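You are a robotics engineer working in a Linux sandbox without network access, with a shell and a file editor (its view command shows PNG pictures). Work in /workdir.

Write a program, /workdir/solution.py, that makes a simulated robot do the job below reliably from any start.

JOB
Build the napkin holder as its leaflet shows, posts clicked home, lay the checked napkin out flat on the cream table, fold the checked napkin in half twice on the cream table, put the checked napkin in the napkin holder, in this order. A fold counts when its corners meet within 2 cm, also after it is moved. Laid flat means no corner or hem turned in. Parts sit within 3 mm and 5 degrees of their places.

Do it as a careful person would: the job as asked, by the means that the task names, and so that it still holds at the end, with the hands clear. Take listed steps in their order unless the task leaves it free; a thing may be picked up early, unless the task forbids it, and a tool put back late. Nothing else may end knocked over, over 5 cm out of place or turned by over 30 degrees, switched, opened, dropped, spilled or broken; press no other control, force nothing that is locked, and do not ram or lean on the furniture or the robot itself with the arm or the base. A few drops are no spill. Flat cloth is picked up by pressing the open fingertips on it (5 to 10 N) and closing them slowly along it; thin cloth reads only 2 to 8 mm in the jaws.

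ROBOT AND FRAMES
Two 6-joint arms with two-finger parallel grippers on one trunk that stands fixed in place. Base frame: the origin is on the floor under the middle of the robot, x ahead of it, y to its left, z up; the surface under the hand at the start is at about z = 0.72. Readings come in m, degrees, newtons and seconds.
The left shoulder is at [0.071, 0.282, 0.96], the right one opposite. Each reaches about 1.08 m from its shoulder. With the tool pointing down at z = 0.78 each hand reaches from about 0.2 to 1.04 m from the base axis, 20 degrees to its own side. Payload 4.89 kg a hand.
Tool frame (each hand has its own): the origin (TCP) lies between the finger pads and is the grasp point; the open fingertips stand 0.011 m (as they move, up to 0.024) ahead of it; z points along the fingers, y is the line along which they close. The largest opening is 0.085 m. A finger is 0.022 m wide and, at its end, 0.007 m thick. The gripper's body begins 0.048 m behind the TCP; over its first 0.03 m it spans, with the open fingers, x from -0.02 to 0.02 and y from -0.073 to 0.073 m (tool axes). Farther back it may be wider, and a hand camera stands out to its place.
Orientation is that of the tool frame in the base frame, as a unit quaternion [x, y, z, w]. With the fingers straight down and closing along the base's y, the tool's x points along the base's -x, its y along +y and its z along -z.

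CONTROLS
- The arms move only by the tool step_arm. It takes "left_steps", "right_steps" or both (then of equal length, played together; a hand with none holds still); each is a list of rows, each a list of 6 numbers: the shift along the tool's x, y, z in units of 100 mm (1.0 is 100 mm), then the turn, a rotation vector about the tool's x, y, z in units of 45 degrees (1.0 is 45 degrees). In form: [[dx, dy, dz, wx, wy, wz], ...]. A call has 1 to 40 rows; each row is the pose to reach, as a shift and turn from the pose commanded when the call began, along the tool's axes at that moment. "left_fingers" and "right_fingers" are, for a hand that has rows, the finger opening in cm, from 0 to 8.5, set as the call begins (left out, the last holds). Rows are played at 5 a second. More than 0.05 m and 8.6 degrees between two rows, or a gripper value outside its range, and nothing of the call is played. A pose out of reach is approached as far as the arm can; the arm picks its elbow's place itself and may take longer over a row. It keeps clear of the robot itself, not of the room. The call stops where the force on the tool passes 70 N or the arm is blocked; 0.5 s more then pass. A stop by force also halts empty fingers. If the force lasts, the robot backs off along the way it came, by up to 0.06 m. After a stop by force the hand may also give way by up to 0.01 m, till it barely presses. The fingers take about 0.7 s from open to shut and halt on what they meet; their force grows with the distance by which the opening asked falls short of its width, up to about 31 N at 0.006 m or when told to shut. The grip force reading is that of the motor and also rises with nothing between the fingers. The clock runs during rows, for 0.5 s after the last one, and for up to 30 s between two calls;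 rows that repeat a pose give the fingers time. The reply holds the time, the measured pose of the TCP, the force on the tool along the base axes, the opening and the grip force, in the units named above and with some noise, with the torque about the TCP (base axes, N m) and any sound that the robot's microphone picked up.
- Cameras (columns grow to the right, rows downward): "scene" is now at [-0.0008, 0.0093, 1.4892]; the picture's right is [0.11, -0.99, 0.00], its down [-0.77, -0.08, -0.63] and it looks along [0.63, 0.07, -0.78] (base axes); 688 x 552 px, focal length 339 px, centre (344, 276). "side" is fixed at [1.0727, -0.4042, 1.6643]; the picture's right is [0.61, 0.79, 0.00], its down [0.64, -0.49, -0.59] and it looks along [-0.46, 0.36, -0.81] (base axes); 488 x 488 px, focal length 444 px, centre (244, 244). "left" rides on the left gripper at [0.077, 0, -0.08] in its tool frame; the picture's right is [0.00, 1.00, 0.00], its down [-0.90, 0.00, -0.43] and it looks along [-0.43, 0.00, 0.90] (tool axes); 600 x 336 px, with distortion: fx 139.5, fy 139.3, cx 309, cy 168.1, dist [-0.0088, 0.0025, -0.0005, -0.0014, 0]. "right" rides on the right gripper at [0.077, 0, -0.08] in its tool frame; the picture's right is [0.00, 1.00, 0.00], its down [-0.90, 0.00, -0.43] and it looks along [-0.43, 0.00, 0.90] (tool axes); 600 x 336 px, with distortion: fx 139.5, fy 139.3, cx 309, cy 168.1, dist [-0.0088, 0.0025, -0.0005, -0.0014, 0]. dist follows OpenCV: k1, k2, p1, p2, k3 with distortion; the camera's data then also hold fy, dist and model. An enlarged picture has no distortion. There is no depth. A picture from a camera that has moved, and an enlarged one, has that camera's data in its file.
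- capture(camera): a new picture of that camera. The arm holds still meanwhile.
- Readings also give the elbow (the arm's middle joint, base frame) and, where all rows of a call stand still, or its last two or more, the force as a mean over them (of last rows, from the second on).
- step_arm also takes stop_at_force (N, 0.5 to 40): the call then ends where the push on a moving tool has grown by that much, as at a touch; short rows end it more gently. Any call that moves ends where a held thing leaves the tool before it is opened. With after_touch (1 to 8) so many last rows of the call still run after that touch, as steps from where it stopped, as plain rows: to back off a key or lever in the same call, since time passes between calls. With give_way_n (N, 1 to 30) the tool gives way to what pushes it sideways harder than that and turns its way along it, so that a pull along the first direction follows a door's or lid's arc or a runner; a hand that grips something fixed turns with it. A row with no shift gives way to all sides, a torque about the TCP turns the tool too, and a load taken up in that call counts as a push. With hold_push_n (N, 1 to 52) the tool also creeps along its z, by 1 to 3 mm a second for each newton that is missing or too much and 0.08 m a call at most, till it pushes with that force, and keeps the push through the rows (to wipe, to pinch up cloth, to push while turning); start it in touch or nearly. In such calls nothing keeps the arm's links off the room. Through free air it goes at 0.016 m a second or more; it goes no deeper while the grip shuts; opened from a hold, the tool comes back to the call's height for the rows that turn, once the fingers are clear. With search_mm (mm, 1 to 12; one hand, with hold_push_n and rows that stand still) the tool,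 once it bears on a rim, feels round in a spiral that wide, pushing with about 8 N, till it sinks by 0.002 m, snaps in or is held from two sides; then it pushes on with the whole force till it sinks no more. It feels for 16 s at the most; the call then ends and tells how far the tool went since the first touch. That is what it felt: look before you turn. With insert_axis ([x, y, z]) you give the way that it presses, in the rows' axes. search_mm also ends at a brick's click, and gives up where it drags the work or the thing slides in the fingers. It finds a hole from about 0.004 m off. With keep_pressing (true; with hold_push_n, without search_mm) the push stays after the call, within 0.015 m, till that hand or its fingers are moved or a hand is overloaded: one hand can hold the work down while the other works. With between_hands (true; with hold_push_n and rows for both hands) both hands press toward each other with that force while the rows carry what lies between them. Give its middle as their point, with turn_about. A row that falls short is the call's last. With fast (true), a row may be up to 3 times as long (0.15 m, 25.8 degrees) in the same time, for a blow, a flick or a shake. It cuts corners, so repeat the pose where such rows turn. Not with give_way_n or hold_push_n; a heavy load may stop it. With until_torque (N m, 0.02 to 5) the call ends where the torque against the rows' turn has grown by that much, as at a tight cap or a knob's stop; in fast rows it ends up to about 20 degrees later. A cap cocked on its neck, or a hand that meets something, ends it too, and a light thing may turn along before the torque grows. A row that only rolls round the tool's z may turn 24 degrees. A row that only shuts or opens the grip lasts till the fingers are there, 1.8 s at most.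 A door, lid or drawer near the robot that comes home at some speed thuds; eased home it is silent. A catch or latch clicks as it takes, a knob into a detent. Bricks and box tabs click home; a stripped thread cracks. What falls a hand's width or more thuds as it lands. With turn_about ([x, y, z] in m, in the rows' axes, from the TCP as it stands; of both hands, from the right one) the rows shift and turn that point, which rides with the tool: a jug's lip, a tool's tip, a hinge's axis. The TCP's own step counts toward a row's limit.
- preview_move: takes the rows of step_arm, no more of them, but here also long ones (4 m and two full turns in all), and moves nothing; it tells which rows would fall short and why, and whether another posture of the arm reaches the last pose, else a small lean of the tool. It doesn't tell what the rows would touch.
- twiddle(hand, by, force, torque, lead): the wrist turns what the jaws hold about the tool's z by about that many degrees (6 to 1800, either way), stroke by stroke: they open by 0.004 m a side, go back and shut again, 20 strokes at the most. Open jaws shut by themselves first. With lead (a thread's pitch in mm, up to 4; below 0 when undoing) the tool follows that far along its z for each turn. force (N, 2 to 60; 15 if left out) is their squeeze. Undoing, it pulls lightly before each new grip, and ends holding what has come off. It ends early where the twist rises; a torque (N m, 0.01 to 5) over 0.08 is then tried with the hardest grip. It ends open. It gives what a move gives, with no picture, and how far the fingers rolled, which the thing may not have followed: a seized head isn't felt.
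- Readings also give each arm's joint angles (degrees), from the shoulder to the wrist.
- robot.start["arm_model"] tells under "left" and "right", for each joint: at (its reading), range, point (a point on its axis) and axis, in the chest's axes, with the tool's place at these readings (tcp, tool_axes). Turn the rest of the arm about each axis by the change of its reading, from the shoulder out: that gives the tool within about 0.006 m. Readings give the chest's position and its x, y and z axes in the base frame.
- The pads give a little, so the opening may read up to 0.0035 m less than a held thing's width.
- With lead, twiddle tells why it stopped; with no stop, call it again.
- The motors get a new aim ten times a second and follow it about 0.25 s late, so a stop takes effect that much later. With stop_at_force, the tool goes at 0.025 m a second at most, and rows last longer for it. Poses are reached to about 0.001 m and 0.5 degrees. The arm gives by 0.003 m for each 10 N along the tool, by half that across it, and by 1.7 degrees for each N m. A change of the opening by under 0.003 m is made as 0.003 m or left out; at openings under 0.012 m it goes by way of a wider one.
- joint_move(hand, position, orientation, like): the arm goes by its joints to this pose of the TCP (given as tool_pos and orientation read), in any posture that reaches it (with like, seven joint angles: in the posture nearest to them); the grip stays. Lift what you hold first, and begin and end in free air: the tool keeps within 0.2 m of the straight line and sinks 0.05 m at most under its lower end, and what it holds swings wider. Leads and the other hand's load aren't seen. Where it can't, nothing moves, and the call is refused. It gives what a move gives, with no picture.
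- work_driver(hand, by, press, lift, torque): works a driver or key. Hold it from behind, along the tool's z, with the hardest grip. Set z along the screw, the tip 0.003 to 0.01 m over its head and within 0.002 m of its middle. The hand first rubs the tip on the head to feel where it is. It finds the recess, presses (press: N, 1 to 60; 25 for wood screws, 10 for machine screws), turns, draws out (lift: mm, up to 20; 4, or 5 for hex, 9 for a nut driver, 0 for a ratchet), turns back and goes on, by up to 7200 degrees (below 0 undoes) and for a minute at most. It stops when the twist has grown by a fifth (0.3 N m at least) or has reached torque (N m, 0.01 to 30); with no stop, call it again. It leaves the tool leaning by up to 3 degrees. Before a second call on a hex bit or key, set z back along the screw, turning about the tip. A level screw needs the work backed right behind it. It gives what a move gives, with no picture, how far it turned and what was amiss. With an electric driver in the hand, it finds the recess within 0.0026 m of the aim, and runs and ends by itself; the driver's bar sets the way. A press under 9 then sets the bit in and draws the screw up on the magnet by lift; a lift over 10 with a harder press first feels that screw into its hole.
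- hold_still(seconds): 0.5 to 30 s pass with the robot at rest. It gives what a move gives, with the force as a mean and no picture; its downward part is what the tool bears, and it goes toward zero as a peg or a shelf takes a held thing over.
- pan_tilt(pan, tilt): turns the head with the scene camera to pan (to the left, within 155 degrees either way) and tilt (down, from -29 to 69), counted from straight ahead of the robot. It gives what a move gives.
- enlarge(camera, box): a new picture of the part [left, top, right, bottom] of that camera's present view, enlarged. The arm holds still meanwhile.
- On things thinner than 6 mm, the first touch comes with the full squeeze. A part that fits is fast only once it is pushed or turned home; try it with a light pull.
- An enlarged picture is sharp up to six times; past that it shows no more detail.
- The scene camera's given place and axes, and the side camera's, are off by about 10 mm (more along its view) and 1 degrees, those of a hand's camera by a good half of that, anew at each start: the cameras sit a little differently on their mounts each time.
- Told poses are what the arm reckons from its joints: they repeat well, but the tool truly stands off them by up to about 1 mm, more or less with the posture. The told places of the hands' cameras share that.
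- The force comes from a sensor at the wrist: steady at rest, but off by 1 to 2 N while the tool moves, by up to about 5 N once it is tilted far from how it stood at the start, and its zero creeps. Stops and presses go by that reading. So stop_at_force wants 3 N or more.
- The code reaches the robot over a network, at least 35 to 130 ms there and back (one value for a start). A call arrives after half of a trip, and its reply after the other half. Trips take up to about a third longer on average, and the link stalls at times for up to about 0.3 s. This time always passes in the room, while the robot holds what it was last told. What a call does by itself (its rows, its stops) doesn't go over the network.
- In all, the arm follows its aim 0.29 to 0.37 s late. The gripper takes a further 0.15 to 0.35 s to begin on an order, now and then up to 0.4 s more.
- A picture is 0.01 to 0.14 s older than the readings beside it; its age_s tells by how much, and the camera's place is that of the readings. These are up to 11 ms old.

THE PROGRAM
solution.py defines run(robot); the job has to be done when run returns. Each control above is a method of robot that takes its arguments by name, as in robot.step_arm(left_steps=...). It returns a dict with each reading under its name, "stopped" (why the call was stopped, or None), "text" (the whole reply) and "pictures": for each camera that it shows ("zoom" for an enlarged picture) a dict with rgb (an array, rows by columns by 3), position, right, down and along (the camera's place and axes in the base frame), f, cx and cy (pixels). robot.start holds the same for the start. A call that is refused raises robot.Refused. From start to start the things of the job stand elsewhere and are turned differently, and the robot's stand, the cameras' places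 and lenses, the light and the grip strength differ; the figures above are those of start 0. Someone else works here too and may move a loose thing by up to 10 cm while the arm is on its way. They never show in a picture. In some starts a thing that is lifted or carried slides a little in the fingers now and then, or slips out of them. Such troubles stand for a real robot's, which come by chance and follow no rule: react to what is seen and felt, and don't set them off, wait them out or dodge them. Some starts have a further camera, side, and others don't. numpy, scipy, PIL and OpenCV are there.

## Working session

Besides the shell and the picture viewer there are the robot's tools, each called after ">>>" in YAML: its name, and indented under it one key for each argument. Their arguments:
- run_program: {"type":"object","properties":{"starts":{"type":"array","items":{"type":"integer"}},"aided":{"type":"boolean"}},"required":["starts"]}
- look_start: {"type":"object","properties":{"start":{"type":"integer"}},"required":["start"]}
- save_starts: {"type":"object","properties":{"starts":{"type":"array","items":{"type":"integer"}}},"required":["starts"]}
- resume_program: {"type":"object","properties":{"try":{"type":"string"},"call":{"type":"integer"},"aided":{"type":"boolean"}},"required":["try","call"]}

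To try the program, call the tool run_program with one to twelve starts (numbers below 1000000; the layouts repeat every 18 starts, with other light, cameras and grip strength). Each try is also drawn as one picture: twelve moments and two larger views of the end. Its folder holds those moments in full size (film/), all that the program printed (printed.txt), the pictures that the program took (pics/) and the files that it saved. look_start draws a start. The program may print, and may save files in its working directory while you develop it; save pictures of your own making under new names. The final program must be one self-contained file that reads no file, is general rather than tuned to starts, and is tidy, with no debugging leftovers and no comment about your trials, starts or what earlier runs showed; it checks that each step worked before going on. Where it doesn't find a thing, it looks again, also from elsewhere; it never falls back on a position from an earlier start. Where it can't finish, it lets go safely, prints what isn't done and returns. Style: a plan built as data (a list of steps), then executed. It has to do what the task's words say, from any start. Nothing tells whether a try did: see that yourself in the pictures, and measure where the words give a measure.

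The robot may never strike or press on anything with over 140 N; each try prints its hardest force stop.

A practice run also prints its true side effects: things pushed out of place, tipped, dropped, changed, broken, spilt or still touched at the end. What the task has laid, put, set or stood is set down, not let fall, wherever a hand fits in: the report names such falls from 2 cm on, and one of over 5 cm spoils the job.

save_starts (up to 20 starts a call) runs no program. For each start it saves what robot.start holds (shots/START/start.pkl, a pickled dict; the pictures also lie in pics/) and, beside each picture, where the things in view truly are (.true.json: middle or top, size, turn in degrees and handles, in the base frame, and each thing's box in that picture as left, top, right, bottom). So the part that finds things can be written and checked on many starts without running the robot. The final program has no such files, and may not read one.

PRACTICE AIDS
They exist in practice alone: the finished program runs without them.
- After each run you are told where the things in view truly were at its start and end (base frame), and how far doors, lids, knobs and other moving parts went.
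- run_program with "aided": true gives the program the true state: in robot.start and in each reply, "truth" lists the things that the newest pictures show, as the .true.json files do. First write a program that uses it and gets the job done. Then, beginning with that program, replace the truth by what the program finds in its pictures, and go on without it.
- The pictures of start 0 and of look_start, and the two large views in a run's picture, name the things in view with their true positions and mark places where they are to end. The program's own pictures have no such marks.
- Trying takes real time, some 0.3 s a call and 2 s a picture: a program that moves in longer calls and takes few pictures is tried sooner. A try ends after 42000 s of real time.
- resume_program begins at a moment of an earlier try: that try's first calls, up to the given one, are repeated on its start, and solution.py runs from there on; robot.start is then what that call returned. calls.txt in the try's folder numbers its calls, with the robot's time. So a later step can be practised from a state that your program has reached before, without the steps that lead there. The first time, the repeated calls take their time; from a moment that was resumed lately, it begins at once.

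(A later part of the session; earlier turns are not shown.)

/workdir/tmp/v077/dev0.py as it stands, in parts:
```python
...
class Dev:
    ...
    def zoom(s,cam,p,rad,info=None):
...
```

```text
2311 s, check that its corners still meet: the napkin's corners may lie 21 mm apart
2350 s, slide the holder aside: done
2381 s, spreading the napkin: the fingers did not catch the cloth as they should
2525 s, spreading the napkin: the fingers did not catch the cloth as they should
2719 s, spreading the napkin: the fingers did not catch the cloth as they should
2903 s, spreading the napkin: the fingers did not catch the cloth as they should
3079 s, spreading the napkin: the hands cannot turn the napkin
3620 s, spreading the napkin: the fingers did not catch the cloth as they should
3662 s, spreading the napkin: the fingers did not catch the cloth as they should
4345 s, spreading the napkin: the cloth has slipped from the fingers
4484 s, lay the napkin out flat: the napkin does not come flat
5172 s, lay the napkin out flat: done
5251 s, fold the napkin in half: done
5289 s, bring the holder near: done
5364 s, fold the napkin in half again: done
5366 s, check that its corners meet: the napkin's corners may lie 22 mm apart
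5414 s, slide the holder aside: done
5444 s, spreading the napkin: the fingers did not catch the cloth as they should
5629 s, spreading the napkin: the fingers did not catch the cloth as they should
5795 s, lay the napkin out flat: done
5874 s, fold the napkin in half: done
5912 s, bring the holder near: done
6005 s, fold the napkin in half again: done
6006 s, check that its corners meet: the napkin's corners may lie 41 mm apart
Not done: slide the holder aside; lay the napkin out flat; fold the napkin in half; bring the holder near; fold the napkin in half again; check that its corners meet; put the napkin in the holder; check that its corners still meet; take the hands away

start 171: the program ran to its end; ended at 5961 s after 2642 calls; force stops 10, the hardest at 138 N; side effects: none; picture: runs/092_start171/film.png
truly, at the start (base frame, m): oak slat middle [0.331, 0.16, 0.736], turned 90.0 degrees; oak slat middle [0.282, 0.166, 0.736], turned -102.0 degrees; oak slat middle [0.518, -0.016, 0.736], turned 4.0 degrees; oak slat middle [0.513, -0.129, 0.736], turned 29.0 degrees; grooved post middle [0.407, -0.273, 0.735], turned 31.0 degrees; grooved post middle [0.356, -0.192, 0.735], turned -154.0 degrees; grooved post middle [0.325, -0.008, 0.735], turned -26.0 degrees; grooved post middle [0.323, -0.083, 0.735], turned 136.0 degrees; checked napkin middle [0.484, 0.549, 0.739], its own corners [[0.437, 0.563, 0.731], [0.495, 0.455, 0.724], [0.521, 0.632, 0.739], [0.471, 0.677, 0.721]], 17% lying open; cream table top [0.585, -0.17, 0.72], turned -90.0 degrees; napkin holder top [0.49, 0.145, 0.732], turned -90.0 degrees; napkin holder leaflet middle [0.784, -0.056, 0.853], turned -81.0 degrees; napkin holder middle [0.49, 0.145, 0.73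], turned -90.0 degrees
truly, at the end (base frame, m): oak slat middle [0.459, -0.193, 0.76], turned 0.0 degrees; oak slat middle [0.458, -0.413, 0.76], turned 180.0 degrees; oak slat middle [0.349, -0.302, 0.76], turned -90.0 degrees; oak slat middle [0.569, -0.303, 0.76], turned 90.0 degrees; grooved post middle [0.569, -0.193, 0.756], turned 180.0 degrees; grooved post middle [0.349, -0.413, 0.756], turned -179.0 degrees; grooved post middle [0.349, -0.193, 0.756], turned -90.0 degrees; grooved post middle [0.569, -0.413, 0.756], turned 90.0 degrees; checked napkin middle [0.393, 0.153, 0.725], its own corners [[0.509, 0.148, 0.721], [0.328, -0.044, 0.735], [0.528, 0.152, 0.731], [0.347, 0.369, 0.728]], 45% lying open; cream table top [0.585, -0.17, 0.72], turned -90.0 degrees; napkin holder top [0.459, -0.303, 0.732], turned -90.0 degrees; brass hinge middle [0.372, 0.96, 0.769], turned -90.0 degrees; shutter rail middle [0.525, 0.96, 0.816], turned -90.0 degrees; locking peg middle [0.428, 0.96, 0.751], turned -90.0 degrees; child t-shirt middle [0.507, -0.6, 0.742], its own corners (two of the hem, then the upper outer ends) [[0.457, -0.623, 0.723], [0.511, -0.594, 0.722], [0.539, -0.662, 0.721], [0.463, -0.485, 0.722]], the middle of its top edge [0.552, -0.565, 0.722], 22% lying open; folded t-shirt middle [0.43, -0.985, 0.751], turned -89.0 degrees
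truly, parts that move: left front window handle turns from 0 (shut) to 90 (open) degrees: 0 at the start, 0 to 0 on the way, 0 at the end
8 s, fold the napkin in half: done
2132 s, bring the holder near: done
2178 s, fold the napkin in half again: done
2180 s, check that its corners meet: the napkin's corners may lie 19 mm apart
2222 s, slide the holder aside: done
2360 s, spreading the napkin: the fingers did not catch the cloth as they should
2542 s, spreading the napkin: the fingers did not catch the cloth as they should
2730 s, spreading the napkin: the fingers did not catch the cloth as they should
2898 s, spreading the napkin: the fingers did not catch the cloth as they should
3156 s, spreading the napkin: the fingers did not catch the cloth as they should
3197 s, spreading the napkin: the fingers did not catch the cloth as they should
3301 s, spreading the napkin: the fingers did not catch the cloth as they should
3340 s, spreading the napkin: the fingers did not catch the cloth as they should
3383 s, spreading the napkin: the fingers did not catch the cloth as they should
4016 s, lay the napkin out flat: the napkin does not come flat
4183 s, spreading the napkin: the fingers met something hard while they shut
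4843 s, spreading the napkin: the fingers did not catch the cloth as they should
4885 s, spreading the napkin: the fingers did not catch the cloth as they should
4927 s, spreading the napkin: the fingers did not catch the cloth as they should
4958 s, spreading the napkin: the fingers met something hard while they shut
5110 s, spreading the napkin: the fingers did not catch the cloth as they should
5190 s, spreading the napkin: the fingers met something hard while they shut
5222 s, spreading the napkin: the fingers met something hard while they shut
5255 s, spreading the napkin: the fingers met something hard while they shut
5287 s, spreading the napkin: the fingers met something hard while they shut
5319 s, spreading the napkin: the fingers met something hard while they shut
5492 s, spreading the napkin: the fingers did not catch the cloth as they should
5532 s, spreading the napkin: the fingers did not catch the cloth as they should
5576 s, spreading the napkin: the fingers did not catch the cloth as they should
5950 s, spreading the napkin: the fingers did not catch the cloth as they should
5960 s, lay the napkin out flat: the napkin does not come flat
Not done: lay the napkin out flat; fold the napkin in half; bring the holder near; fold the napkin in half again; check that its corners meet; put the napkin in the holder; check that its corners still meet; take the hands away

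start 172: the program ran to its end; ended at 6971 s after 2974 calls; force stops 0; side effects: none; picture: runs/092_start172/film.png
truly, at the start (base frame, m): oak slat middle [0.68, -0.293, 0.736], turned -88.0 degrees; oak slat middle [0.626, -0.261, 0.736], turned -96.0 degrees; oak slat middle [0.819, -0.468, 0.736], turned -6.0 degrees; oak slat middle [0.829, -0.65, 0.736], turned -43.0 degrees; grooved post middle [0.691, -0.556, 0.735], turned -12.0 degrees; grooved post middle [0.809, -0.534, 0.735], turned -86.0 degrees; grooved post middle [0.64, -0.457, 0.735], turned 176.0 degrees; grooved post middle [0.655, -0.703, 0.735], turned 157.0 degrees; checked napkin middle [0.83, 0.104, 0.741], its own corners [[0.788, 0.104, 0.735], [0.884, 0.021, 0.722], [0.775, 0.104, 0.765], [0.743, 0.212, 0.721]], 16% lying open; cream table top [0.935, -0.62, 0.72], turned -90.0 degrees; napkin holder top [0.84, -0.305, 0.732], turned -90.0 degrees
truly, at the end (base frame, m): oak slat middle [0.701, -0.138, 0.76], turned 1.0 degrees; oak slat middle [0.702, -0.359, 0.76], turned 0.0 degrees; oak slat middle [0.591, -0.25, 0.76], turned -89.0 degrees; oak slat middle [0.811, -0.248, 0.76], turned 91.0 degrees; grooved post middle [0.592, -0.359, 0.756], turned -89.0 degrees; grooved post middle [0.81, -0.138, 0.756], turned -179.0 degrees; grooved post middle [0.812, -0.357, 0.756], turned -180.0 degrees; grooved post middle [0.59, -0.139, 0.756], turned 90.0 degrees; checked napkin middle [0.696, -0.248, 0.736], its own corners [[0.627, -0.328, 0.752], [0.613, -0.319, 0.74], [0.616, -0.33, 0.742], [0.632, -0.318, 0.738]], 25% lying open; cream table top [0.935, -0.62, 0.72], turned -90.0 degrees; napkin holder top [0.701, -0.248, 0.732], turned -89.0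 degrees
apkin: the fingers did not catch the cloth as they should
2192 s, lay the napkin out flat: done
2280 s, fold the napkin in half: done
2349 s, bring the holder near: done
2409 s, fold the napkin in half again: done
2410 s, check that its corners meet: the napkin's corners may lie 26 mm apart
2471 s, slide the holder aside: done
2502 s, spreading the napkin: the fingers did not catch the cloth as they should
2670 s, spreading the napkin: the fingers did not catch the cloth as they should
3611 s, lay the napkin out flat: done
3692 s, fold the napkin in half: done
3768 s, bring the holder near: done
3914 s, fold the napkin in half again: the fingers do not catch all the layers
3959 s, slide the holder aside: done
3995 s, spreading the napkin: the fingers did not catch the cloth as they should
4050 s, spreading the napkin: the fingers did not catch the cloth as they should
4089 s, spreading the napkin: the fingers did not catch the cloth as they should
4129 s, spreading the napkin: the fingers did not catch the cloth as they should
4325 s, spreading the napkin: the fingers did not catch the cloth as they should
4800 s, lay the napkin out flat: done
4886 s, fold the napkin in half: done
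4938 s, bring the holder near: done
4988 s, fold the napkin in half again: done
4989 s, check that its corners meet: done
5014 s, put the napkin in the holder: done
5022 s, check that its corners still meet: the napkin does not lie neatly in the holder
5086 s, slide the holder aside: done
5486 s, lay the napkin out flat: done
5574 s, fold the napkin in half: done
5676 s, bring the holder near: done
5731 s, fold the napkin in half again: done
5732 s, check that its corners meet: the napkin's corners may lie 17 mm apart
5781 s, slide the holder aside: done
5945 s, spreading the napkin: the fingers did not catch the cloth as they should
6234 s, spreading the napkin: the fingers did not catch the cloth as they should
6666 s, lay the napkin out flat: done
6750 s, fold the napkin in half: done
6850 s, bring the holder near: done
6926 s, fold the napkin in half again: done
6927 s, check that its corners meet: done
6953 s, put the napkin in the holder: done
6964 s, check that its corners still meet: the napkin's corners may lie 39 mm apart
Not done: slide the holder aside; lay the napkin out flat; fold the napkin in half; bring the holder near; fold the napkin in half again; check that its corners meet; put the napkin in the holder; check that its corners still meet; take the hands away

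start 173: the program ran to its end; ended at 4604 s after 1971 calls; force stops 0; side effects: none; picture: runs/092_start173/film.png
truly, at the start (base frame, m): oak slat middle [0.658, -0.175, 0.736], turned -89.0 degrees; oak slat middle [0.62, -0.31, 0.736], turned -91.0 degrees; oak slat middle [0.843, -0.386, 0.736], turned 10.0 degrees; oak slat middle [0.838, -0.555, 0.736], turned -152.0 degrees; grooved post middle [0.665, -0.618, 0.735], turned -56.0 degrees; grooved post middle [0.702, -0.53, 0.735], turned 2.0 degrees; grooved post middle [0.791, -0.447, 0.744], turned -85.0 degrees; grooved post middle [0.692, -0.428, 0.735], turned 23.0 degrees; checked napkin middle [0.856, 0.144, 0.743], its own corners [[0.797, 0.176, 0.723], [0.845, 0.055, 0.723], [0.957, 0.051, 0.721], [0.863, 0.279, 0.721]], 25% lying open; cream table top [0.935, -0.52, 0.72], turned -90.0 degrees; napkin holder top [0.84, -0.205, 0.732], turned -90.0 degrees
truly, at the end (base frame, m): oak slat middle [0.696, -0.299, 0.76], turned -5.0 degrees; oak slat middle [0.714, -0.079, 0.76], turned -4.0 degrees; oak slat middle [0.595, -0.18, 0.76], turned -94.0 degrees; oak slat middle [0.813, -0.197, 0.76], turned 85.0 degrees; grooved post middle [0.604, -0.07, 0.756], turned 84.0 degrees; grooved post middle [0.805, -0.308, 0.756], turned 175.0 degrees; grooved post middle [0.823, -0.088, 0.756], turned 174.0 degrees; grooved post middle [0.586, -0.29, 0.756], turned -95.0 degrees; checked napkin middle [0.703, -0.194, 0.736], its own corners [[0.615, -0.27, 0.743], [0.616, -0.257, 0.738], [0.624, -0.268, 0.733], [0.629, -0.26, 0.738]], 26% lying open; cream table top [0.935, -0.52, 0.72], turned -90.0 degrees; napkin holder top [0.704, -0.189, 0.732], turned -95.0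 degrees
57 s, find the base and its parts: done
94 s, click the far left post home: done
130 s, click the far right post home: done
163 s, click the near left post home: done
194 s, click the near right post home: done
241 s, slide the left slat in: done
287 s, slide the right slat in: done
300 s, slide the near slat in: the part has slipped in or out of the fingers
352 s, slide the near slat in: done
404 s, slide the far slat in: done
422 s, find room for the napkin: done
463 s, slide the holder aside: done
1075 s, lay the napkin out flat: done
1154 s, fold the napkin in half: done
1227 s, bring the holder near: done
1262 s, fold the napkin in half again: done
1264 s, check that its corners meet: done
1289 s, put the napkin in the holder: done
1301 s, check that its corners still meet: the napkin's corners may lie 56 mm apart
1344 s, slide the holder aside: done
1394 s, spreading the napkin: the fingers did not catch the cloth as they should
1595 s, spreading the napkin: the fingers did not catch the cloth as they should
1638 s, spreading the napkin: the fingers did not catch the cloth as they should
1684 s, spreading the napkin: the fingers did not catch the cloth as they should
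1871 s, spreading the napkin: the fingers did not catch the cloth as they should
2139 s, lay the napkin out flat: done
2222 s, fold the napkin in half: done
2290 s, bring the holder near: done
2380 s, fold the napkin in half again: done
2381 s, check that its corners meet: done
2406 s, put the napkin in the holder: done
2418 s, check that its corners still meet: the napkin's corners may lie 19 mm apart
2459 s, slide the holder aside: done
3516 s, lay the napkin out flat: done
3595 s, fold the napkin in half: done
3634 s, bring the holder near: done
3684 s, fold the napkin in half again: done
3686 s, check that its corners meet: done
3711 s, put the napkin in the holder: done
3722 s, check that its corners still meet: the napkin's corners may lie 25 mm apart
3767 s, slide the holder aside: done
4387 s, lay the napkin out flat: done
4459 s, fold the napkin in half: done
4498 s, bring the holder near: done
4560 s, fold the napkin in half again: done
4560 s, check that its corners meet: done
4586 s, put the napkin in the holder: done
4598 s, check that its corners still meet: done
4604 s, take the hands away: done
Done.

start 174: the program ran to its end; ended at 1247 s after 573 calls; force stops 0; side effects: none; picture: runs/092_start174/film.png
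truly, at the start (base frame, m): oak slat middle [0.612, 0.096, 0.736], turned -91.0 degrees; oak slat middle [0.576, 0.05, 0.736], turned -91.0 degrees; oak slat middle [0.854, -0.122, 0.736], turned -178.0 degrees; oak slat middle [0.864, -0.258, 0.736], turned 160.0 degrees; grooved post middle [0.593, -0.279, 0.735], turned 143.0 degrees; grooved post middle [0.72, -0.332, 0.735], turned -21.0 degrees; grooved post middle [0.604, -0.161, 0.735], turned -122.0 degrees; grooved post middle [0.697, -0.246, 0.735], turned 72.0 degrees; checked napkin middle [0.78, 0.406, 0.74], its own corners [[0.71, 0.413, 0.721], [0.793, 0.308, 0.722], [0.918, 0.426, 0.721], [0.73, 0.525, 0.721]], 25% lying open; cream table top [0.885, -0.27, 0.72], turned -90.0 degrees; napkin holder top [0.79, 0.045, 0.732], turned -90.0 degrees; napkin holder middle [0.79, 0.045, 0.73], turned -90.0 degrees
truly, at the end (base frame, m): oak slat middle [0.659, -0.118, 0.76], turned -179.0 degrees; oak slat middle [0.663, -0.338, 0.76], turned 1.0 degrees; oak slat middle [0.551, -0.23, 0.76], turned 91.0 degrees; oak slat middle [0.771, -0.226, 0.76], turned -89.0 degrees; grooved post middle [0.769, -0.116, 0.756], turned -178.0 degrees; grooved post middle [0.773, -0.336, 0.756], turned -87.0 degrees; grooved post middle [0.553, -0.34, 0.756], turned 91.0 degrees; grooved post middle [0.549, -0.121, 0.756], turned -88.0 degrees; checked napkin middle [0.664, -0.228, 0.735], its own corners [[0.577, -0.154, 0.737], [0.578, -0.157, 0.735], [0.584, -0.158, 0.733], [0.578, -0.157, 0.738]], 25% lying open; cream table top [0.885, -0.27, 0.72], turned -90.0 degrees; napkin holder top [0.661, -0.228, 0.732], turned -89.0 degrees
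51 s, find the base and its parts: done
100 s, click the far left post home: done
128 s, click the far right post home: the fingers did not shut on the part
198 s, click the far right post home: done
255 s, click the near left post home: done
305 s, click the near right post home: done
377 s, slide the left slat in: the part does not go in
466 s, slide the left slat in: done
519 s, slide the right slat in: done
583 s, slide the near slat in: done
659 s, slide the far slat in: done
683 s, find room for the napkin: done
732 s, slide the holder aside: done
1008 s, lay the napkin out flat: done
1092 s, fold the napkin in half: done
1163 s, bring the holder near: done
1199 s, fold the napkin in half again: done
1200 s, check that its corners meet: done
1226 s, put the napkin in the holder: done
1240 s, check that its corners still meet: done
1247 s, take the hands away: done
Done.

start 175: the program ran to its end; ended at 6666 s after 2716 calls; force stops 0; side effects: none; picture: runs/092_start175/film.png
truly, at the start (base frame, m): oak slat middle [0.737, 0.072, 0.736], turned -90.0 degrees; oak slat middle [0.691, 0.088, 0.736], turned -86.0 degrees; oak slat middle [0.927, -0.212, 0.736], turned -176.0 degrees; oak slat middle [0.916, -0.137, 0.736], turned 167.0 degrees; grooved post middle [0.754, -0.136, 0.744], turned -85.0 degrees; grooved post middle [0.742, -0.278, 0.735], turned -118.0 degrees; grooved post middle [0.748, -0.334, 0.735], turned 35.0 degrees; grooved post middle [0.674, -0.138, 0.735], turned 145.0 degrees; checked napkin middle [0.894, 0.387, 0.741], its own corners [[0.839, 0.386, 0.723], [0.945, 0.301, 0.722], [0.872, 0.421, 0.758], [0.827, 0.497, 0.721]], 17% lying open; cream table top [0.985, -0.27, 0.72], turned -90.0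 degrees; napkin holder top [0.89, 0.045, 0.732], turned -90.0 degrees
truly, at the end (base frame, m): oak slat middle [0.743, -0.286, 0.76], turned 4.0 degrees; oak slat middle [0.759, -0.507, 0.76], turned 4.0 degrees; oak slat middle [0.86, -0.388, 0.76], turned -86.0 degrees; oak slat middle [0.642, -0.404, 0.76], turned -86.0 degrees; grooved post middle [0.853, -0.279, 0.756], turned -86.0 degrees; grooved post middle [0.649, -0.515, 0.756], turned -85.0 degrees; grooved post middle [0.633, -0.295, 0.756], turned -175.0 degrees; grooved post middle [0.869, -0.498, 0.756], turned -175.0 degrees; checked napkin middle [0.83, 0.026, 0.723], its own corners [[0.976, 0.192, 0.732], [0.678, 0.165, 0.729], [0.681, -0.13, 0.731], [0.993, -0.124, 0.721]], 91% lying open; cream table top [0.985, -0.27, 0.72], turned -90.0 degrees; napkin holder top [0.751, -0.397, 0.732], turned -86.0 degrees
out flat: done
2182 s, fold the napkin in half: done
2250 s, bring the holder near: done
2288 s, fold the napkin in half again: done
2289 s, check that its corners meet: done
2313 s, put the napkin in the holder: done
2321 s, check that its corners still meet: the napkin does not lie neatly in the holder
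2361 s, slide the holder aside: done
2384 s, spreading the napkin: the fingers did not catch the cloth as they should
3132 s, lay the napkin out flat: done
3217 s, fold the napkin in half: done
3286 s, bring the holder near: done
3322 s, fold the napkin in half again: done
3323 s, check that its corners meet: the napkin's corners may lie 39 mm apart
3372 s, slide the holder aside: done
3800 s, lay the napkin out flat: done
3883 s, fold the napkin in half: done
3954 s, bring the holder near: done
4000 s, fold the napkin in half again: done
4001 s, check that its corners meet: the napkin's corners may lie 22 mm apart
4048 s, slide the holder aside: done
4080 s, spreading the napkin: the fingers did not catch the cloth as they should
4290 s, spreading the napkin: the fingers did not catch the cloth as they should
4512 s, lay the napkin out flat: done
4592 s, fold the napkin in half: done
4659 s, bring the holder near: done
4728 s, fold the napkin in half again: done
4729 s, check that its corners meet: the napkin's corners may lie 16 mm apart
4777 s, slide the holder aside: done
4925 s, spreading the napkin: the fingers did not catch the cloth as they should
5130 s, spreading the napkin: the fingers did not catch the cloth as they should
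5353 s, spreading the napkin: the fingers did not catch the cloth as they should
5576 s, spreading the napkin: the fingers did not catch the cloth as they should
5799 s, spreading the napkin: the fingers did not catch the cloth as they should
6021 s, spreading the napkin: the fingers did not catch the cloth as they should
6066 s, spreading the napkin: the fingers did not catch the cloth as they should
6220 s, spreading the napkin: the fingers did not catch the cloth as they should
6262 s, spreading the napkin: the fingers did not catch the cloth as they should
6308 s, spreading the napkin: the fingers did not catch the cloth as they should
6656 s, lay the napkin out flat: the napkin does not come flat
Not done: lay the napkin out flat; fold the napkin in half; bring the holder near; fold the napkin in half again; check that its corners meet; put the napkin in the holder; check that its corners still meet; take the hands away

start 176: the program ran to its end; ended at 6528 s after 2943 calls; force stops 0; side effects: none; picture: runs/092_start176/film.png
truly, at the start (base frame, m): oak slat middle [0.44, -0.432, 0.736], turned -89.0 degrees; oak slat middle [0.397, -0.439, 0.736], turned -95.0 degrees; oak slat middle [0.568, -0.67, 0.736], turned -180.0 degrees; oak slat middle [0.652, -0.801, 0.736], turned -26.0 degrees; grooved post middle [0.496, -0.865, 0.735], turned -134.0 degrees; grooved post middle [0.383, -0.745, 0.735], turned 87.0 degrees; grooved post middle [0.414, -0.668, 0.735], turned -66.0 degrees; grooved post middle [0.49, -0.771, 0.735], turned 56.0 degrees; checked napkin middle [0.57, -0.096, 0.745], its own corners [[0.505, -0.086, 0.723], [0.595, -0.186, 0.726], [0.684, -0.106, 0.721], [0.544, 0.03, 0.722]], 24% lying open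; cream table top [0.685, -0.77, 0.72], turned -90.0 degrees; napkin holder top [0.59, -0.455, 0.732], turned -90.0 degrees
truly, at the end (base frame, m): oak slat middle [0.573, -0.186, 0.76], turned 1.0 degrees; oak slat middle [0.577, -0.407, 0.76], turned 1.0 degrees; oak slat middle [0.685, -0.295, 0.76], turned 91.0 degrees; oak slat middle [0.466, -0.299, 0.76], turned -89.0 degrees; grooved post middle [0.683, -0.184, 0.756], turned 91.0 degrees; grooved post middle [0.467, -0.409, 0.756], turned 91.0 degrees; grooved post middle [0.463, -0.189, 0.756], turned 1.0 degrees; grooved post middle [0.687, -0.404, 0.756], turned -179.0 degrees; checked napkin middle [0.576, -0.032, 0.726], its own corners [[0.5, 0.048, 0.723], [0.508, 0.03, 0.726], [0.479, 0.042, 0.724], [0.507, 0.042, 0.723]], 26% lying open; cream table top [0.685, -0.77, 0.72], turned -90.0 degrees; napkin holder top [0.575, -0.297, 0.732], turned -89.0 degrees; louvre middle [0.495, 1.008, 0.809], turned -90.0 degrees
truly, parts that move: left front window handle turns from 0 (shut) to 90 (open) degrees: 0 at the start, 0 to 0 on the way, 0 at the end

2619 s, spreading the napkin: the fingers did not catch the cloth as they should
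2650 s, spreading the napkin: the fingers did not catch the cloth as they should
2865 s, spreading the napkin: the fingers did not catch the cloth as they should
3133 s, spreading the napkin: the fingers did not catch the cloth as they should
3416 s, lay the napkin out flat: done
3488 s, fold the napkin in half: done
3520 s, bring the holder near: done
3568 s, fold the napkin in half again: done
3569 s, check that its corners meet: the napkin's corners may lie 40 mm apart
3614 s, slide the holder aside: done
3874 s, lay the napkin out flat: done
3940 s, fold the napkin in half: done
3972 s, bring the holder near: done
4043 s, fold the napkin in half again: done
4044 s, check that its corners meet: the napkin's corners may lie 15 mm apart
4094 s, slide the holder aside: done
4325 s, spreading the napkin: the fingers did not catch the cloth as they should
4368 s, spreading the napkin: the fingers did not catch the cloth as they should
4601 s, lay the napkin out flat: done
4672 s, fold the napkin in half: done
4703 s, bring the holder near: done
4739 s, fold the napkin in half again: done
4740 s, check that its corners meet: the napkin's corners may lie 20 mm apart
4786 s, slide the holder aside: done
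4810 s, spreading the napkin: the fingers did not catch the cloth as they should
5282 s, lay the napkin out flat: done
5354 s, fold the napkin in half: done
5388 s, bring the holder near: done
5531 s, fold the napkin in half again: the fingers do not catch all the layers
5572 s, slide the holder aside: done
5599 s, spreading the napkin: the fingers did not catch the cloth as they should
5631 s, spreading the napkin: the fingers did not catch the cloth as they should
5665 s, spreading the napkin: the fingers did not catch the cloth as they should
5697 s, spreading the napkin: the fingers did not catch the cloth as they should
5961 s, spreading the napkin: the fingers did not catch the cloth as they should
6271 s, lay the napkin out flat: done
6348 s, fold the napkin in half: done
6381 s, bring the holder near: done
6515 s, fold the napkin in half again: done
6516 s, check that its corners meet: the napkin's corners may lie 19 mm apart
Not done: slide the holder aside; lay the napkin out flat; fold the napkin in half; bring the holder near; fold the napkin in half again; check that its corners meet; put the napkin in the holder; check that its corners still meet; take the hands away

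start 177: the program ran to its end; ended at 3202 s after 1429 calls; force stops 0; side effects: none; picture: runs/092_start177/film.png
truly, at the start (base frame, m): oak slat middle [0.669, -0.042, 0.736], turned -91.0 degrees; oak slat middle [0.631, -0.018, 0.736], turned -94.0 degrees; oak slat middle [0.879, -0.385, 0.736], turned 56.0 degrees; oak slat middle [0.866, -0.268, 0.736], turned 3.0 degrees; grooved post middle [0.654, -0.182, 0.735], turned 52.0 degrees; grooved post middle [0.678, -0.247, 0.735], turned -67.0 degrees; grooved post middle [0.742, -0.337, 0.735], turned 57.0 degrees; grooved post middle [0.891, -0.218, 0.735], turned -108.0 degrees; checked napkin middle [0.839, 0.286, 0.74], its own corners [[0.771, 0.317, 0.721], [0.813, 0.192, 0.723], [0.917, 0.322, 0.749], [0.857, 0.408, 0.721]], 25% lying open; cream table top [0.935, -0.37, 0.72], turned -90.0 degrees; napkin holder top [0.84, -0.055, 0.732], turned -90.0 degrees
truly, at the end (base frame, m): oak slat middle [0.705, -0.18, 0.76], turned -179.0 degrees; oak slat middle [0.708, -0.401, 0.76], turned 1.0 degrees; oak slat middle [0.816, -0.287, 0.76], turned 91.0 degrees; oak slat middle [0.596, -0.292, 0.76], turned -89.0 degrees; grooved post middle [0.818, -0.398, 0.756], turned -178.0 degrees; grooved post middle [0.814, -0.178, 0.756], turned -179.0 degrees; grooved post middle [0.598, -0.402, 0.756], turned -179.0 degrees; grooved post middle [0.594, -0.182, 0.756], turned -179.0 degrees; checked napkin middle [0.705, -0.292, 0.736], its own corners [[0.618, -0.369, 0.739], [0.623, -0.36, 0.74], [0.629, -0.37, 0.74], [0.62, -0.356, 0.739]], 25% lying open; cream table top [0.935, -0.37, 0.72], turned -90.0 degrees; napkin holder top [0.706, -0.29, 0.732], turned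 -89.0 degrees
51 s, find the base and its parts: done
86 s, click the far left post home: done
118 s, click the far right post home: done
147 s, click the near left post home: done
197 s, click the near right post home: done
251 s, slide the left slat in: done
292 s, slide the right slat in: the part does not go in
352 s, slide the right slat in: done
399 s, slide the near slat in: done
446 s, slide the far slat in: done
463 s, find room for the napkin: done
503 s, slide the holder aside: done
658 s, spreading the napkin: the fingers did not catch the cloth as they should
1116 s, spreading the napkin: the fingers did not catch the cloth as they should
1377 s, spreading the napkin: the cloth has slipped from the fingers
2310 s, lay the napkin out flat: done
2377 s, fold the napkin in half: done
2448 s, bring the holder near: done
2493 s, fold the napkin in half again: done
2494 s, check that its corners meet: done
2519 s, put the napkin in the holder: done
2531 s, check that its corners still meet: the napkin's corners may lie 31 mm apart
2575 s, slide the holder aside: done
2603 s, spreading the napkin: the fingers did not catch the cloth as they should
3000 s, lay the napkin out flat: done
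3086 s, fold the napkin in half: done
3122 s, bring the holder near: done
3158 s, fold the napkin in half again: done
3159 s, check that its corners meet: done
3184 s, put the napkin in the holder: done
3196 s, check that its corners still meet: done
3202 s, take the hands away: done
Done.

start 178: the program ran to its end; ended at 2273 s after 1013 calls; force stops 0; side effects: none; picture: runs/092_start178/film.png
truly, at the start (base frame, m): oak slat middle [0.374, 0.002, 0.736], turned -88.0 degrees; oak slat middle [0.326, -0.004, 0.736], turned -81.0 degrees; oak slat middle [0.554, -0.183, 0.736], turned 1.0 degrees; oak slat middle [0.588, -0.219, 0.736], turned -2.0 degrees; grooved post middle [0.526, -0.322, 0.735], turned 172.0 degrees; grooved post middle [0.519, -0.401, 0.735], turned -72.0 degrees; grooved post middle [0.34, -0.163, 0.735], turned -143.0 degrees; grooved post middle [0.412, -0.275, 0.735], turned -113.0 degrees; checked napkin middle [0.569, 0.338, 0.741], its own corners [[0.517, 0.345, 0.734], [0.577, 0.25, 0.722], [0.649, 0.351, 0.721], [0.518, 0.461, 0.721]], 20% lying open; cream table top [0.635, -0.32, 0.72], turned -90.0 degrees; napkin holder top [0.54, -0.005, 0.732], turned -90.0 degrees; napkin holder leaflet middle [0.821, -0.305, 0.853], turned -93.0 degrees; napkin holder middle [0.54, -0.005, 0.73], turned -90.0 degrees
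truly, at the end (base frame, m): oak slat middle [0.517, -0.14, 0.76], turned 179.0 degrees; oak slat middle [0.511, -0.361, 0.76], turned -1.0 degrees; oak slat middle [0.405, -0.247, 0.76], turned -91.0 degrees; oak slat middle [0.624, -0.253, 0.76], turned 89.0 degrees; grooved post middle [0.627, -0.143, 0.756], turned 179.0 degrees; grooved post middle [0.622, -0.363, 0.756], turned 88.0 degrees; grooved post middle [0.407, -0.138, 0.756], turned -2.0 degrees; grooved post middle [0.402, -0.358, 0.756], turned -2.0 degrees; checked napkin middle [0.513, -0.25, 0.735], its own corners [[0.426, -0.319, 0.733], [0.424, -0.32, 0.733], [0.428, -0.325, 0.739], [0.439, -0.325, 0.733]], 26% lying open; cream table top [0.635, -0.32, 0.72], turned -90.0 degrees; napkin holder top [0.515, -0.251, 0.732], turned -91.0 degrees; brass hinge middle [0.422, 0.81, 0.769], turned -90.0 degrees; brass hinge middle [0.422, 0.89, 0.769], turned -90.0 degrees; locking peg middle [0.478, 0.81, 0.751], turned -90.0 degrees; shutter rail middle [0.575, 0.81, 0.816], turned -90.0 degrees; fittings block middle [0.45, 0.85, 0.74], turned -90.0 degrees
truly, parts that move: left front window handle turns from 0 (shut) to 90 (open) degrees: 0 at the start, 0 to 0 on the way, 0 at the end
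47 s, find the base and its parts: done
95 s, click the far left post home: done
129 s, click the far right post home: done
172 s, click the near left post home: done
224 s, click the near right post home: done
278 s, slide the left slat in: done
325 s, slide the right slat in: done
374 s, slide the near slat in: done
420 s, slide the far slat in: done
435 s, find room for the napkin: done
476 s, slide the holder aside: done
1120 s, lay the napkin out flat: done
1193 s, fold the napkin in half: done
1202 s, bring the holder near: done
1294 s, fold the napkin in half again: done
1295 s, check that its corners meet: the napkin's corners may lie 23 mm apart
1312 s, slide the holder aside: done
1343 s, spreading the napkin: the fingers did not catch the cloth as they should
1537 s, spreading the napkin: the fingers did not catch the cloth as they should
2081 s, lay the napkin out flat: done
2156 s, fold the napkin in half: done
2166 s, bring the holder near: done
2225 s, fold the napkin in half again: done
2226 s, check that its corners meet: done
2255 s, put the napkin in the holder: done
2267 s, check that its corners still meet: done
2273 s, take the hands away: done
Done.

start 179: the program ran to its end; ended at 6296 s after 2699 calls; force stops 0; side effects: none; picture: runs/092_start179/film.png
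truly, at the start (base frame, m): oak slat middle [0.572, 0.032, 0.736], turned -93.0 degrees; oak slat middle [0.522, 0.031, 0.736], turned -88.0 degrees; oak slat middle [0.754, -0.173, 0.736], turned 4.0 degrees; oak slat middle [0.737, -0.322, 0.736], turned 163.0 degrees; grooved post middle [0.778, -0.244, 0.735], turned 4.0 degrees; grooved post middle [0.54, -0.166, 0.735], turned 39.0 degrees; grooved post middle [0.649, -0.24, 0.744], turned -77.0 degrees; grooved post middle [0.541, -0.312, 0.735], turned -130.0 degrees; checked napkin middle [0.707, 0.383, 0.74], its own corners [[0.657, 0.366, 0.732], [0.755, 0.291, 0.722], [0.669, 0.362, 0.759], [0.631, 0.48, 0.721]], 17% lying open; cream table top [0.835, -0.32, 0.72], turned -90.0 degrees; napkin holder top [0.74, -0.005, 0.732], turned -90.0 degrees; napkin holder middle [0.74, -0.005, 0.73], turned -90.0 degrees
truly, at the end (base frame, m): oak slat middle [0.61, -0.291, 0.76], turned -2.0 degrees; oak slat middle [0.602, -0.512, 0.76], turned -2.0 degrees; oak slat middle [0.496, -0.397, 0.76], turned -92.0 degrees; oak slat middle [0.716, -0.405, 0.76], turned -92.0 degrees; grooved post middle [0.493, -0.507, 0.756], turned 177.0 degrees; grooved post middle [0.713, -0.515, 0.756], turned 177.0 degrees; grooved post middle [0.72, -0.295, 0.756], turned -92.0 degrees; grooved post middle [0.5, -0.288, 0.756], turned 178.0 degrees; checked napkin middle [0.75, 0.013, 0.725], its own corners [[0.819, 0.226, 0.737], [0.676, 0.013, 0.73], [0.767, -0.223, 0.731], [0.626, 0.014, 0.738]], 36% lying open; cream table top [0.835, -0.32, 0.72], turned -90.0 degrees; napkin holder top [0.606, -0.401, 0.732], turned -92.0 degrees; brass hinge middle [0.622, 0.81, 0.769], turned -90.0 degrees
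truly, parts that move: left front window handle turns from 0 (shut) to 90 (open) degrees: 0 at the start, 0 to 0 on the way, 0 at the end
48 s, find the base and its parts: done
66 s, click the far left post home: the fingers did not shut on the part
102 s, click the far left post home: done
130 s, click the far right post home: done
174 s, click the near left post home: done
227 s, click the near right post home: done
280 s, slide the left slat in: done
333 s, slide the right slat in: done
378 s, slide the near slat in: done
434 s, slide the far slat in: done
459 s, find room for the napkin: done
504 s, slide the holder aside: done
1146 s, lay the napkin out flat: done
1228 s, fold the napkin in half: done
1298 s, bring the holder near: done
1366 s, fold the napkin in half again: done
1367 s, check that its corners meet: done
1393 s, put the napkin in the holder: done
1407 s, check that its corners still meet: the napkin's corners may lie 32 mm apart
1447 s, slide the holder aside: done
2616 s, spreading the napkin: the fingers did not catch the cloth as they should
2892 s, lay the napkin out flat: done
2975 s, fold the napkin in half: done
3015 s, bring the holder near: done
3083 s, fold the napkin in half again: done
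3084 s, check that its corners meet: the napkin's corners may lie 36 mm apart
3131 s, slide the holder aside: done
3302 s, spreading the napkin: the fingers did not catch the cloth as they should
4198 s, spreading the napkin: the cloth has slipped from the fingers
4405 s, spreading the napkin: the fingers did not catch the cloth as they should
4602 s, spreading the napkin: the fingers did not catch the cloth as they should
4800 s, spreading the napkin: the fingers did not catch the cloth as they should
5023 s, spreading the napkin: the hands cannot turn the napkin
5124 s, lay the napkin out flat: the napkin does not come flat
6287 s, lay the napkin out flat: the napkin does not come flat
Not done: lay the napkin out flat; fold the napkin in half; bring the holder near; fold the napkin in half again; check that its corners meet; put the napkin in the holder; check that its corners still meet; take the hands away
```

```bash
cd /workdir; ls runs/092_start171 runs/092_start171/pics | head -30; ls runs/092_start171/pics | wc -l; head -5 runs/092_start171/calls.txt; cat runs/092_start171/pics/$(ls runs/092_start171/pics | grep json | head -1); for d in runs/092*; do echo $d; grep -v "click\|slide\|find \|bring\|did not catch" $d/printed.txt | sed 's/the napkin//; s/check that its corners//; s/.s corners may lie//' | tr '\n' '|' ; echo; done
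```

```text
runs/092_start171:
calls.txt
film
film.png
pics
printed.txt
solution.py

runs/092_start171/pics:
000_left.json
000_left.png
000_right.json
000_right.png
000_scene.json
000_scene.png
000_side.json
000_side.png
005_zoom.json
005_zoom.png
009_zoom.json
009_zoom.png
011_zoom.json
011_zoom.png
014_zoom.json
014_zoom.png
016_zoom.json
016_zoom.png
020_zoom.json
020_zoom.png
023_zoom.json
444
1 1.6 s step_arm
2 3.8 s step_arm
3 5.5 s step_arm
4 5.5 s enlarge
5 9.1 s step_arm
{"position": [0.415, 0.5102, 1.1657], "right": [-0.0012, 1.0, -0.0015], "down": [0.9016, 0.0017, 0.4324], "along": [0.4324, -0.0009, -0.9016], "f": 139.5, "cx": 309.0, "cy": 168.1, "fy": 139.3, "dist": [-0.0088, 0.0025, -0.0005, -0.0014, 0], "model": "radial", "age_s": 0.033}runs/092_start168
848 s, spreading : the cloth has slipped from the fingers|1530 s, lay  out flat: done|1610 s, fold  in half: done|1694 s, fold  in half again: done|1695 s,  meet: done|1722 s, put  in the holder: done|1734 s,  still meet:  26 mm apart|2291 s, lay  out flat: done|2371 s, fold  in half: done|2468 s, fold  in half again: done|2469 s,  meet: done|2496 s, put  in the holder: done|2507 s,  still meet:  28 mm apart|3698 s, lay  out flat: done|3778 s, fold  in half: done|3859 s, fold  in half again: done|3860 s,  meet: done|3885 s, put  in the holder: done|3898 s,  still meet:  28 mm apart|4270 s, lay  out flat: done|4350 s, fold  in half: done|4441 s, fold  in half again: done|4442 s,  meet: done|4468 s, put  in the holder: done|4481 s,  still meet: done|4487 s, take the hands away: done|Done.|
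runs/092_start169
777 s, lay  out flat: done|845 s, fold  in half: done|916 s, fold  in half again: done|918 s,  meet: done|945 s, put  in the holder: done|956 s,  still meet:  24 mm apart|3835 s, lay  out flat: the napkin does not come flat|4614 s, lay  out flat: done|4686 s, fold  in half: done|4768 s, fold  in half again: done|4769 s,  meet: done|4795 s, put  in the holder: done|4806 s,  still meet:  21 mm apart|5298 s, spreading : the cloth has slipped from the fingers|6386 s, lay  out flat: done|6461 s, fold  in half: done|6546 s, fold  in half again: done|6547 s,  meet:  15 mm apart|
runs/092_start170
841 s, lay  out flat: done|923 s, fold  in half: done|1114 s, fold  in half again: the fingers do not catch all the layers|2077 s, lay  out flat: done|2155 s, fold  in half: done|2270 s, fold  in half again: done|2272 s,  meet: done|2299 s, put  in the holder: done|2311 s,  still meet:  21 mm apart|3079 s, spreading : the hands cannot turn the napkin|4345 s, spreading : the cloth has slipped from the fingers|4484 s, lay  out flat: the napkin does not come flat|5172 s, lay  out flat: done|5251 s, fold  in half: done|5364 s, fold  in half again: done|5366 s,  meet:  22 mm apart|5795 s, lay  out flat: done|5874 s, fold  in half: done|6005 s, fold  in half again: done|6006 s,  meet:  41 mm apart|
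runs/092_start171
1500 s, spreading : the cloth has slipped from the fingers|2024 s, lay  out flat: done|2098 s, fold  in half: done|2178 s, fold  in half again: done|2180 s,  meet:  19 mm apart|4016 s, lay  out flat: the napkin does not come flat|4183 s, spreading : the fingers met something hard while they shut|4958 s, spreading : the fingers met something hard while they shut|5190 s, spreading : the fingers met something hard while they shut|5222 s, spreading : the fingers met something hard while they shut|5255 s, spreading : the fingers met something hard while they shut|5287 s, spreading : the fingers met something hard while they shut|5319 s, spreading : the fingers met something hard while they shut|5960 s, lay  out flat: the napkin does not come flat|
runs/092_start172
1237 s, lay  out flat: done|1318 s, fold  in half: done|1515 s, fold  in half again: done|1516 s,  meet:  33 mm apart|2192 s, lay  out flat: done|2280 s, fold  in half: done|2409 s, fold  in half again: done|2410 s,  meet:  26 mm apart|3611 s, lay  out flat: done|3692 s, fold  in half: done|3914 s, fold  in half again: the fingers do not catch all the layers|4800 s, lay  out flat: done|4886 s, fold  in half: done|4988 s, fold  in half again: done|4989 s,  meet: done|5014 s, put  in the holder: done|5022 s,  still meet:  does not lie neatly in the holder|5486 s, lay  out flat: done|5574 s, fold  in half: done|5731 s, fold  in half again: done|5732 s,  meet:  17 mm apart|6666 s, lay  out flat: done|6750 s, fold  in half: done|6926 s, fold  in half again: done|6927 s,  meet: done|6953 s, put  in the holder: done|6964 s,  still meet:  39 mm apart|
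runs/092_start173
1075 s, lay  out flat: done|1154 s, fold  in half: done|1262 s, fold  in half again: done|1264 s,  meet: done|1289 s, put  in the holder: done|1301 s,  still meet:  56 mm apart|2139 s, lay  out flat: done|2222 s, fold  in half: done|2380 s, fold  in half again: done|2381 s,  meet: done|2406 s, put  in the holder: done|2418 s,  still meet:  19 mm apart|3516 s, lay  out flat: done|3595 s, fold  in half: done|3684 s, fold  in half again: done|3686 s,  meet: done|3711 s, put  in the holder: done|3722 s,  still meet:  25 mm apart|4387 s, lay  out flat: done|4459 s, fold  in half: done|4560 s, fold  in half again: done|4560 s,  meet: done|4586 s, put  in the holder: done|4598 s,  still meet: done|4604 s, take the hands away: done|Done.|
runs/092_start174
1008 s, lay  out flat: done|1092 s, fold  in half: done|1199 s, fold  in half again: done|1200 s,  meet: done|1226 s, put  in the holder: done|1240 s,  still meet: done|1247 s, take the hands away: done|Done.|
runs/092_start175
1417 s, lay  out flat: done|1511 s, fold  in half: done|1629 s, fold  in half again: done|1630 s,  meet:  29 mm apart|2101 s, lay  out flat: done|2182 s, fold  in half: done|2288 s, fold  in half again: done|2289 s,  meet: done|2313 s, put  in the holder: done|2321 s,  still meet:  does not lie neatly in the holder|3132 s, lay  out flat: done|3217 s, fold  in half: done|3322 s, fold  in half again: done|3323 s,  meet:  39 mm apart|3800 s, lay  out flat: done|3883 s, fold  in half: done|4000 s, fold  in half again: done|4001 s,  meet:  22 mm apart|4512 s, lay  out flat: done|4592 s, fold  in half: done|4728 s, fold  in half again: done|4729 s,  meet:  16 mm apart|6656 s, lay  out flat: the napkin does not come flat|
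runs/092_start176
460 s, spreading : the cloth has slipped from the fingers|750 s, lay  out flat: done|821 s, fold  in half: done|903 s, fold  in half again: done|905 s,  meet:  30 mm apart|1654 s, lay  out flat: done|1729 s, fold  in half: done|1808 s, fold  in half again: done|1809 s,  meet:  21 mm apart|2238 s, lay  out flat: done|2309 s, fold  in half: done|2474 s, fold  in half again: done|2475 s,  meet:  37 mm apart|3416 s, lay  out flat: done|3488 s, fold  in half: done|3568 s, fold  in half again: done|3569 s,  meet:  40 mm apart|3874 s, lay  out flat: done|3940 s, fold  in half: done|4043 s, fold  in half again: done|4044 s,  meet:  15 mm apart|4601 s, lay  out flat: done|4672 s, fold  in half: done|4739 s, fold  in half again: done|4740 s,  meet:  20 mm apart|5282 s, lay  out flat: done|5354 s, fold  in half: done|5531 s, fold  in half again: the fingers do not catch all the layers|6271 s, lay  out flat: done|6348 s, fold  in half: done|6515 s, fold  in half again: done|6516 s,  meet:  19 mm apart|
runs/092_start177
1377 s, spreading : the cloth has slipped from the fingers|2310 s, lay  out flat: done|2377 s, fold  in half: done|2493 s, fold  in half again: done|2494 s,  meet: done|2519 s, put  in the holder: done|2531 s,  still meet:  31 mm apart|3000 s, lay  out flat: done|3086 s, fold  in half: done|3158 s, fold  in half again: done|3159 s,  meet: done|3184 s, put  in the holder: done|3196 s,  still meet: done|3202 s, take the hands away: done|Done.|
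runs/092_start178
1120 s, lay  out flat: done|1193 s, fold  in half: done|1294 s, fold  in half again: done|1295 s,  meet:  23 mm apart|2081 s, lay  out flat: done|2156 s, fold  in half: done|2225 s, fold  in half again: done|2226 s,  meet: done|2255 s, put  in the holder: done|2267 s,  still meet: done|2273 s, take the hands away: done|Done.|
runs/092_start179
1146 s, lay  out flat: done|1228 s, fold  in half: done|1366 s, fold  in half again: done|1367 s,  meet: done|1393 s, put  in the holder: done|1407 s,  still meet:  32 mm apart|2892 s, lay  out flat: done|2975 s, fold  in half: done|3083 s, fold  in half again: done|3084 s,  meet:  36 mm apart|4198 s, spreading : the cloth has slipped from the fingers|5023 s, spreading : the hands cannot turn the napkin|5124 s, lay  out flat: the napkin does not come flat|6287 s, lay  out flat: the napkin does not come flat|
```

```bash
cd /workdir; cat > tl.py <<'EOF'
"""helpers for tidy runs: pictures by time"""
import glob,json,re,os,cv2,numpy as np
def calls(d): return [(int(a),float(t),n) for a,t,_,n in (l.split() for l in open(d+'/calls.txt'))]
def events(d): return [(float(m[1]),m[2],m[3]) for m in (re.match(r'(\d+) s, (.*?): (.*)',l) for l in open(d+'/printed.txt')) if m]
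def pics(d,t0=-1,t1=1e9):
    return [(n,t,f'{d}/pics/{n:03d}_zoom') for n,t,k in calls(d) if k=='enlarge' and t0<=t<=t1]
def load(p):
    j=json.load(open(p+'.json')); j['rgb']=cv2.imread(p+'.png')[:,:,::-1].copy(); return j
def sheet(ims,out,cols,size):
    ims=[cv2.resize(i,size,interpolation=cv2.INTER_AREA) for i in ims]; ims+=[ims[0]*0]*(-len(ims)%cols)
    cv2.imwrite(out,np.vstack([np.hstack(ims[i:i+cols]) for i in range(0,len(ims),cols)]))
def label(im,text,s=.8):
    im=np.ascontiguousarray(im); cv2.putText(im,text,(3,int(28*s)),0,s,(0,0,0),4); cv2.putText(im,text,(3,int(28*s)),0,s,(255,255,255),1); return im
EOF
python3 - <<'EOF'
from tl import *
d='runs/092_start174'
print([(n,t) for n,t,k in calls(d) if k!='step_arm'][-22:]); print(sorted(os.listdir(d+'/pics'))[-44::2]); print(open(sorted(glob.glob(d+'/pics/*zoom.json'))[-1]).read())
EOF
cat tmp/sc.py | head -30
```

```text
[(404, 834.9), (425, 885.4), (450, 947.1), (475, 1008.5), (479, 1047.8), (480, 1048.0), (481, 1048.1), (501, 1091.7), (504, 1100.8), (513, 1119.2), (521, 1133.7), (530, 1151.0), (540, 1173.0), (541, 1173.2), (542, 1173.3), (554, 1199.8), (555, 1199.9), (556, 1200.1), (559, 1209.8), (567, 1234.3), (569, 1235.8), (571, 1240.3)]
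['427_zoom.json', '454_zoom.json', '476_zoom.json', '502_zoom.json', '528_zoom.json', '533_zoom.json', '534_zoom.json', '535_zoom.json', '555_zoom.json', '559_zoom.json', '568_zoom.json', '576_zoom.json', '585_zoom.json', '596_zoom.json', '597_zoom.json', '598_zoom.json', '611_scene.json', '612_zoom.json', '615_zoom.json', '623_zoom.json', '625_zoom.json', '627_zoom.json']
{"position": [0.7362, -0.305, 0.9046], "right": [0.7319, -0.6814, -0.0057], "down": [-0.6131, -0.6622, 0.4307], "along": [-0.2972, -0.3117, -0.9025], "f": 273.7, "cx": 607.5, "cy": 331.3, "age_s": 0.048}
import sys,glob,pickle,re,cv2,numpy as np
sys.path.insert(0,'/workdir')
import importlib.util
sp=importlib.util.spec_from_file_location('S','/workdir/solution.py'); S=importlib.util.module_from_spec(sp); sp.loader.exec_module(S)
from scipy import ndimage
globals().update({k:v for k,v in vars(S).items() if not k.startswith('__')})
def mk(f):
    d=pickle.load(open(f,'rb'))[0]; v=View.__new__(View); vars(v).update(d); v.logs=np.log(cv2.GaussianBlur(v.rgb.astype(np.float32),(0,0),.7)+12); return v
def cases():
    for f in sorted(glob.glob('runs/091*/t*_end0.pkl')):
        m=pickle.load(open(f[:-1],'rb')); c=m['corners']
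        yield f[14:23],mk(f),mk(f.replace('end0','end1')),m['tip'],unit(sum(m['hems'])),1000*max(norm(a-b) for a in c for b in c),1000*max(norm((a-b)[:2]) for a in c for b in c)
    for d in sorted(glob.glob('runs/077_start*')):
        for l in open(d+'/log.txt'):
            if 'RESULT' in l:
                w=l.split(); n=int(w[2]); st=pickle.load(open(max(f for f in glob.glob(d+'/d*_state.pk') if int(f[-12:-9])<n),'rb'))
                c=np.array(st['truth']['own_corners']); H=st['holder']; o=np.sign((c.mean(0)-st['middle'])@H[:3,:2]); out=unit(H[:3,:2]@o)
                yield d[-3:]+f'/{n}',mk(f'{d}/d{n-1:03d}_corner.pkl'),mk(f'{d}/d{n:03d}_corner.pkl'),at_height(c[(c@out).argmax()],.735),out,float(w[8]),float(w[10])
def corner_rim(view, tip):
    plan = Plan(tip, 0.05, 0.0003, PLATE_TOP + 0.002)
    red, green, blue = (ndimage.gaussian_filter(np.nan_to_num(plan.draw(view, colour)), 1) for colour in untinted(view))
    tint, brink = blue - red, green - ndimage.gaussian_filter(green, 4)
    dyed = ndimage.binary_opening(tint > 0.5, iterations=3)
    plate = (abs(ndimage.distance_transform_edt(~dyed) * plan.cell - 0.02) < 0.012) & (tint > 0) & (blue < np.median(blue[dyed]) - 0.5)
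    pale = (blue > np.percentile(blue[plate], 80) + 0.15) | (brink > 0.012 + 3 * np.median(abs(brink[plate])))
    wood = ndimage.binary_dilation(tint < -0.15, iterations=4)
    cloth = ndimage.binary_opening(((tint > np.median(tint[plate]) + 0.13) | pale) & ~wood, np.ones((2,2)))
    labels, _ = ndimage.label(ndimage.binary_opening(ndimage.binary_fill_holes(ndimage.binary_closing(cloth, np.ones((5,5)))), iterations=3))
    cloth = labels == np.bincount(labels[dyed]).argmax()
    rim = plan.places(max(cv2.findContours(cloth.astype(np.uint8), cv2.RETR_EXTERNAL, cv2.CHAIN_APPROX_NONE)[0], key=len)[:, 0, ::-1])
```

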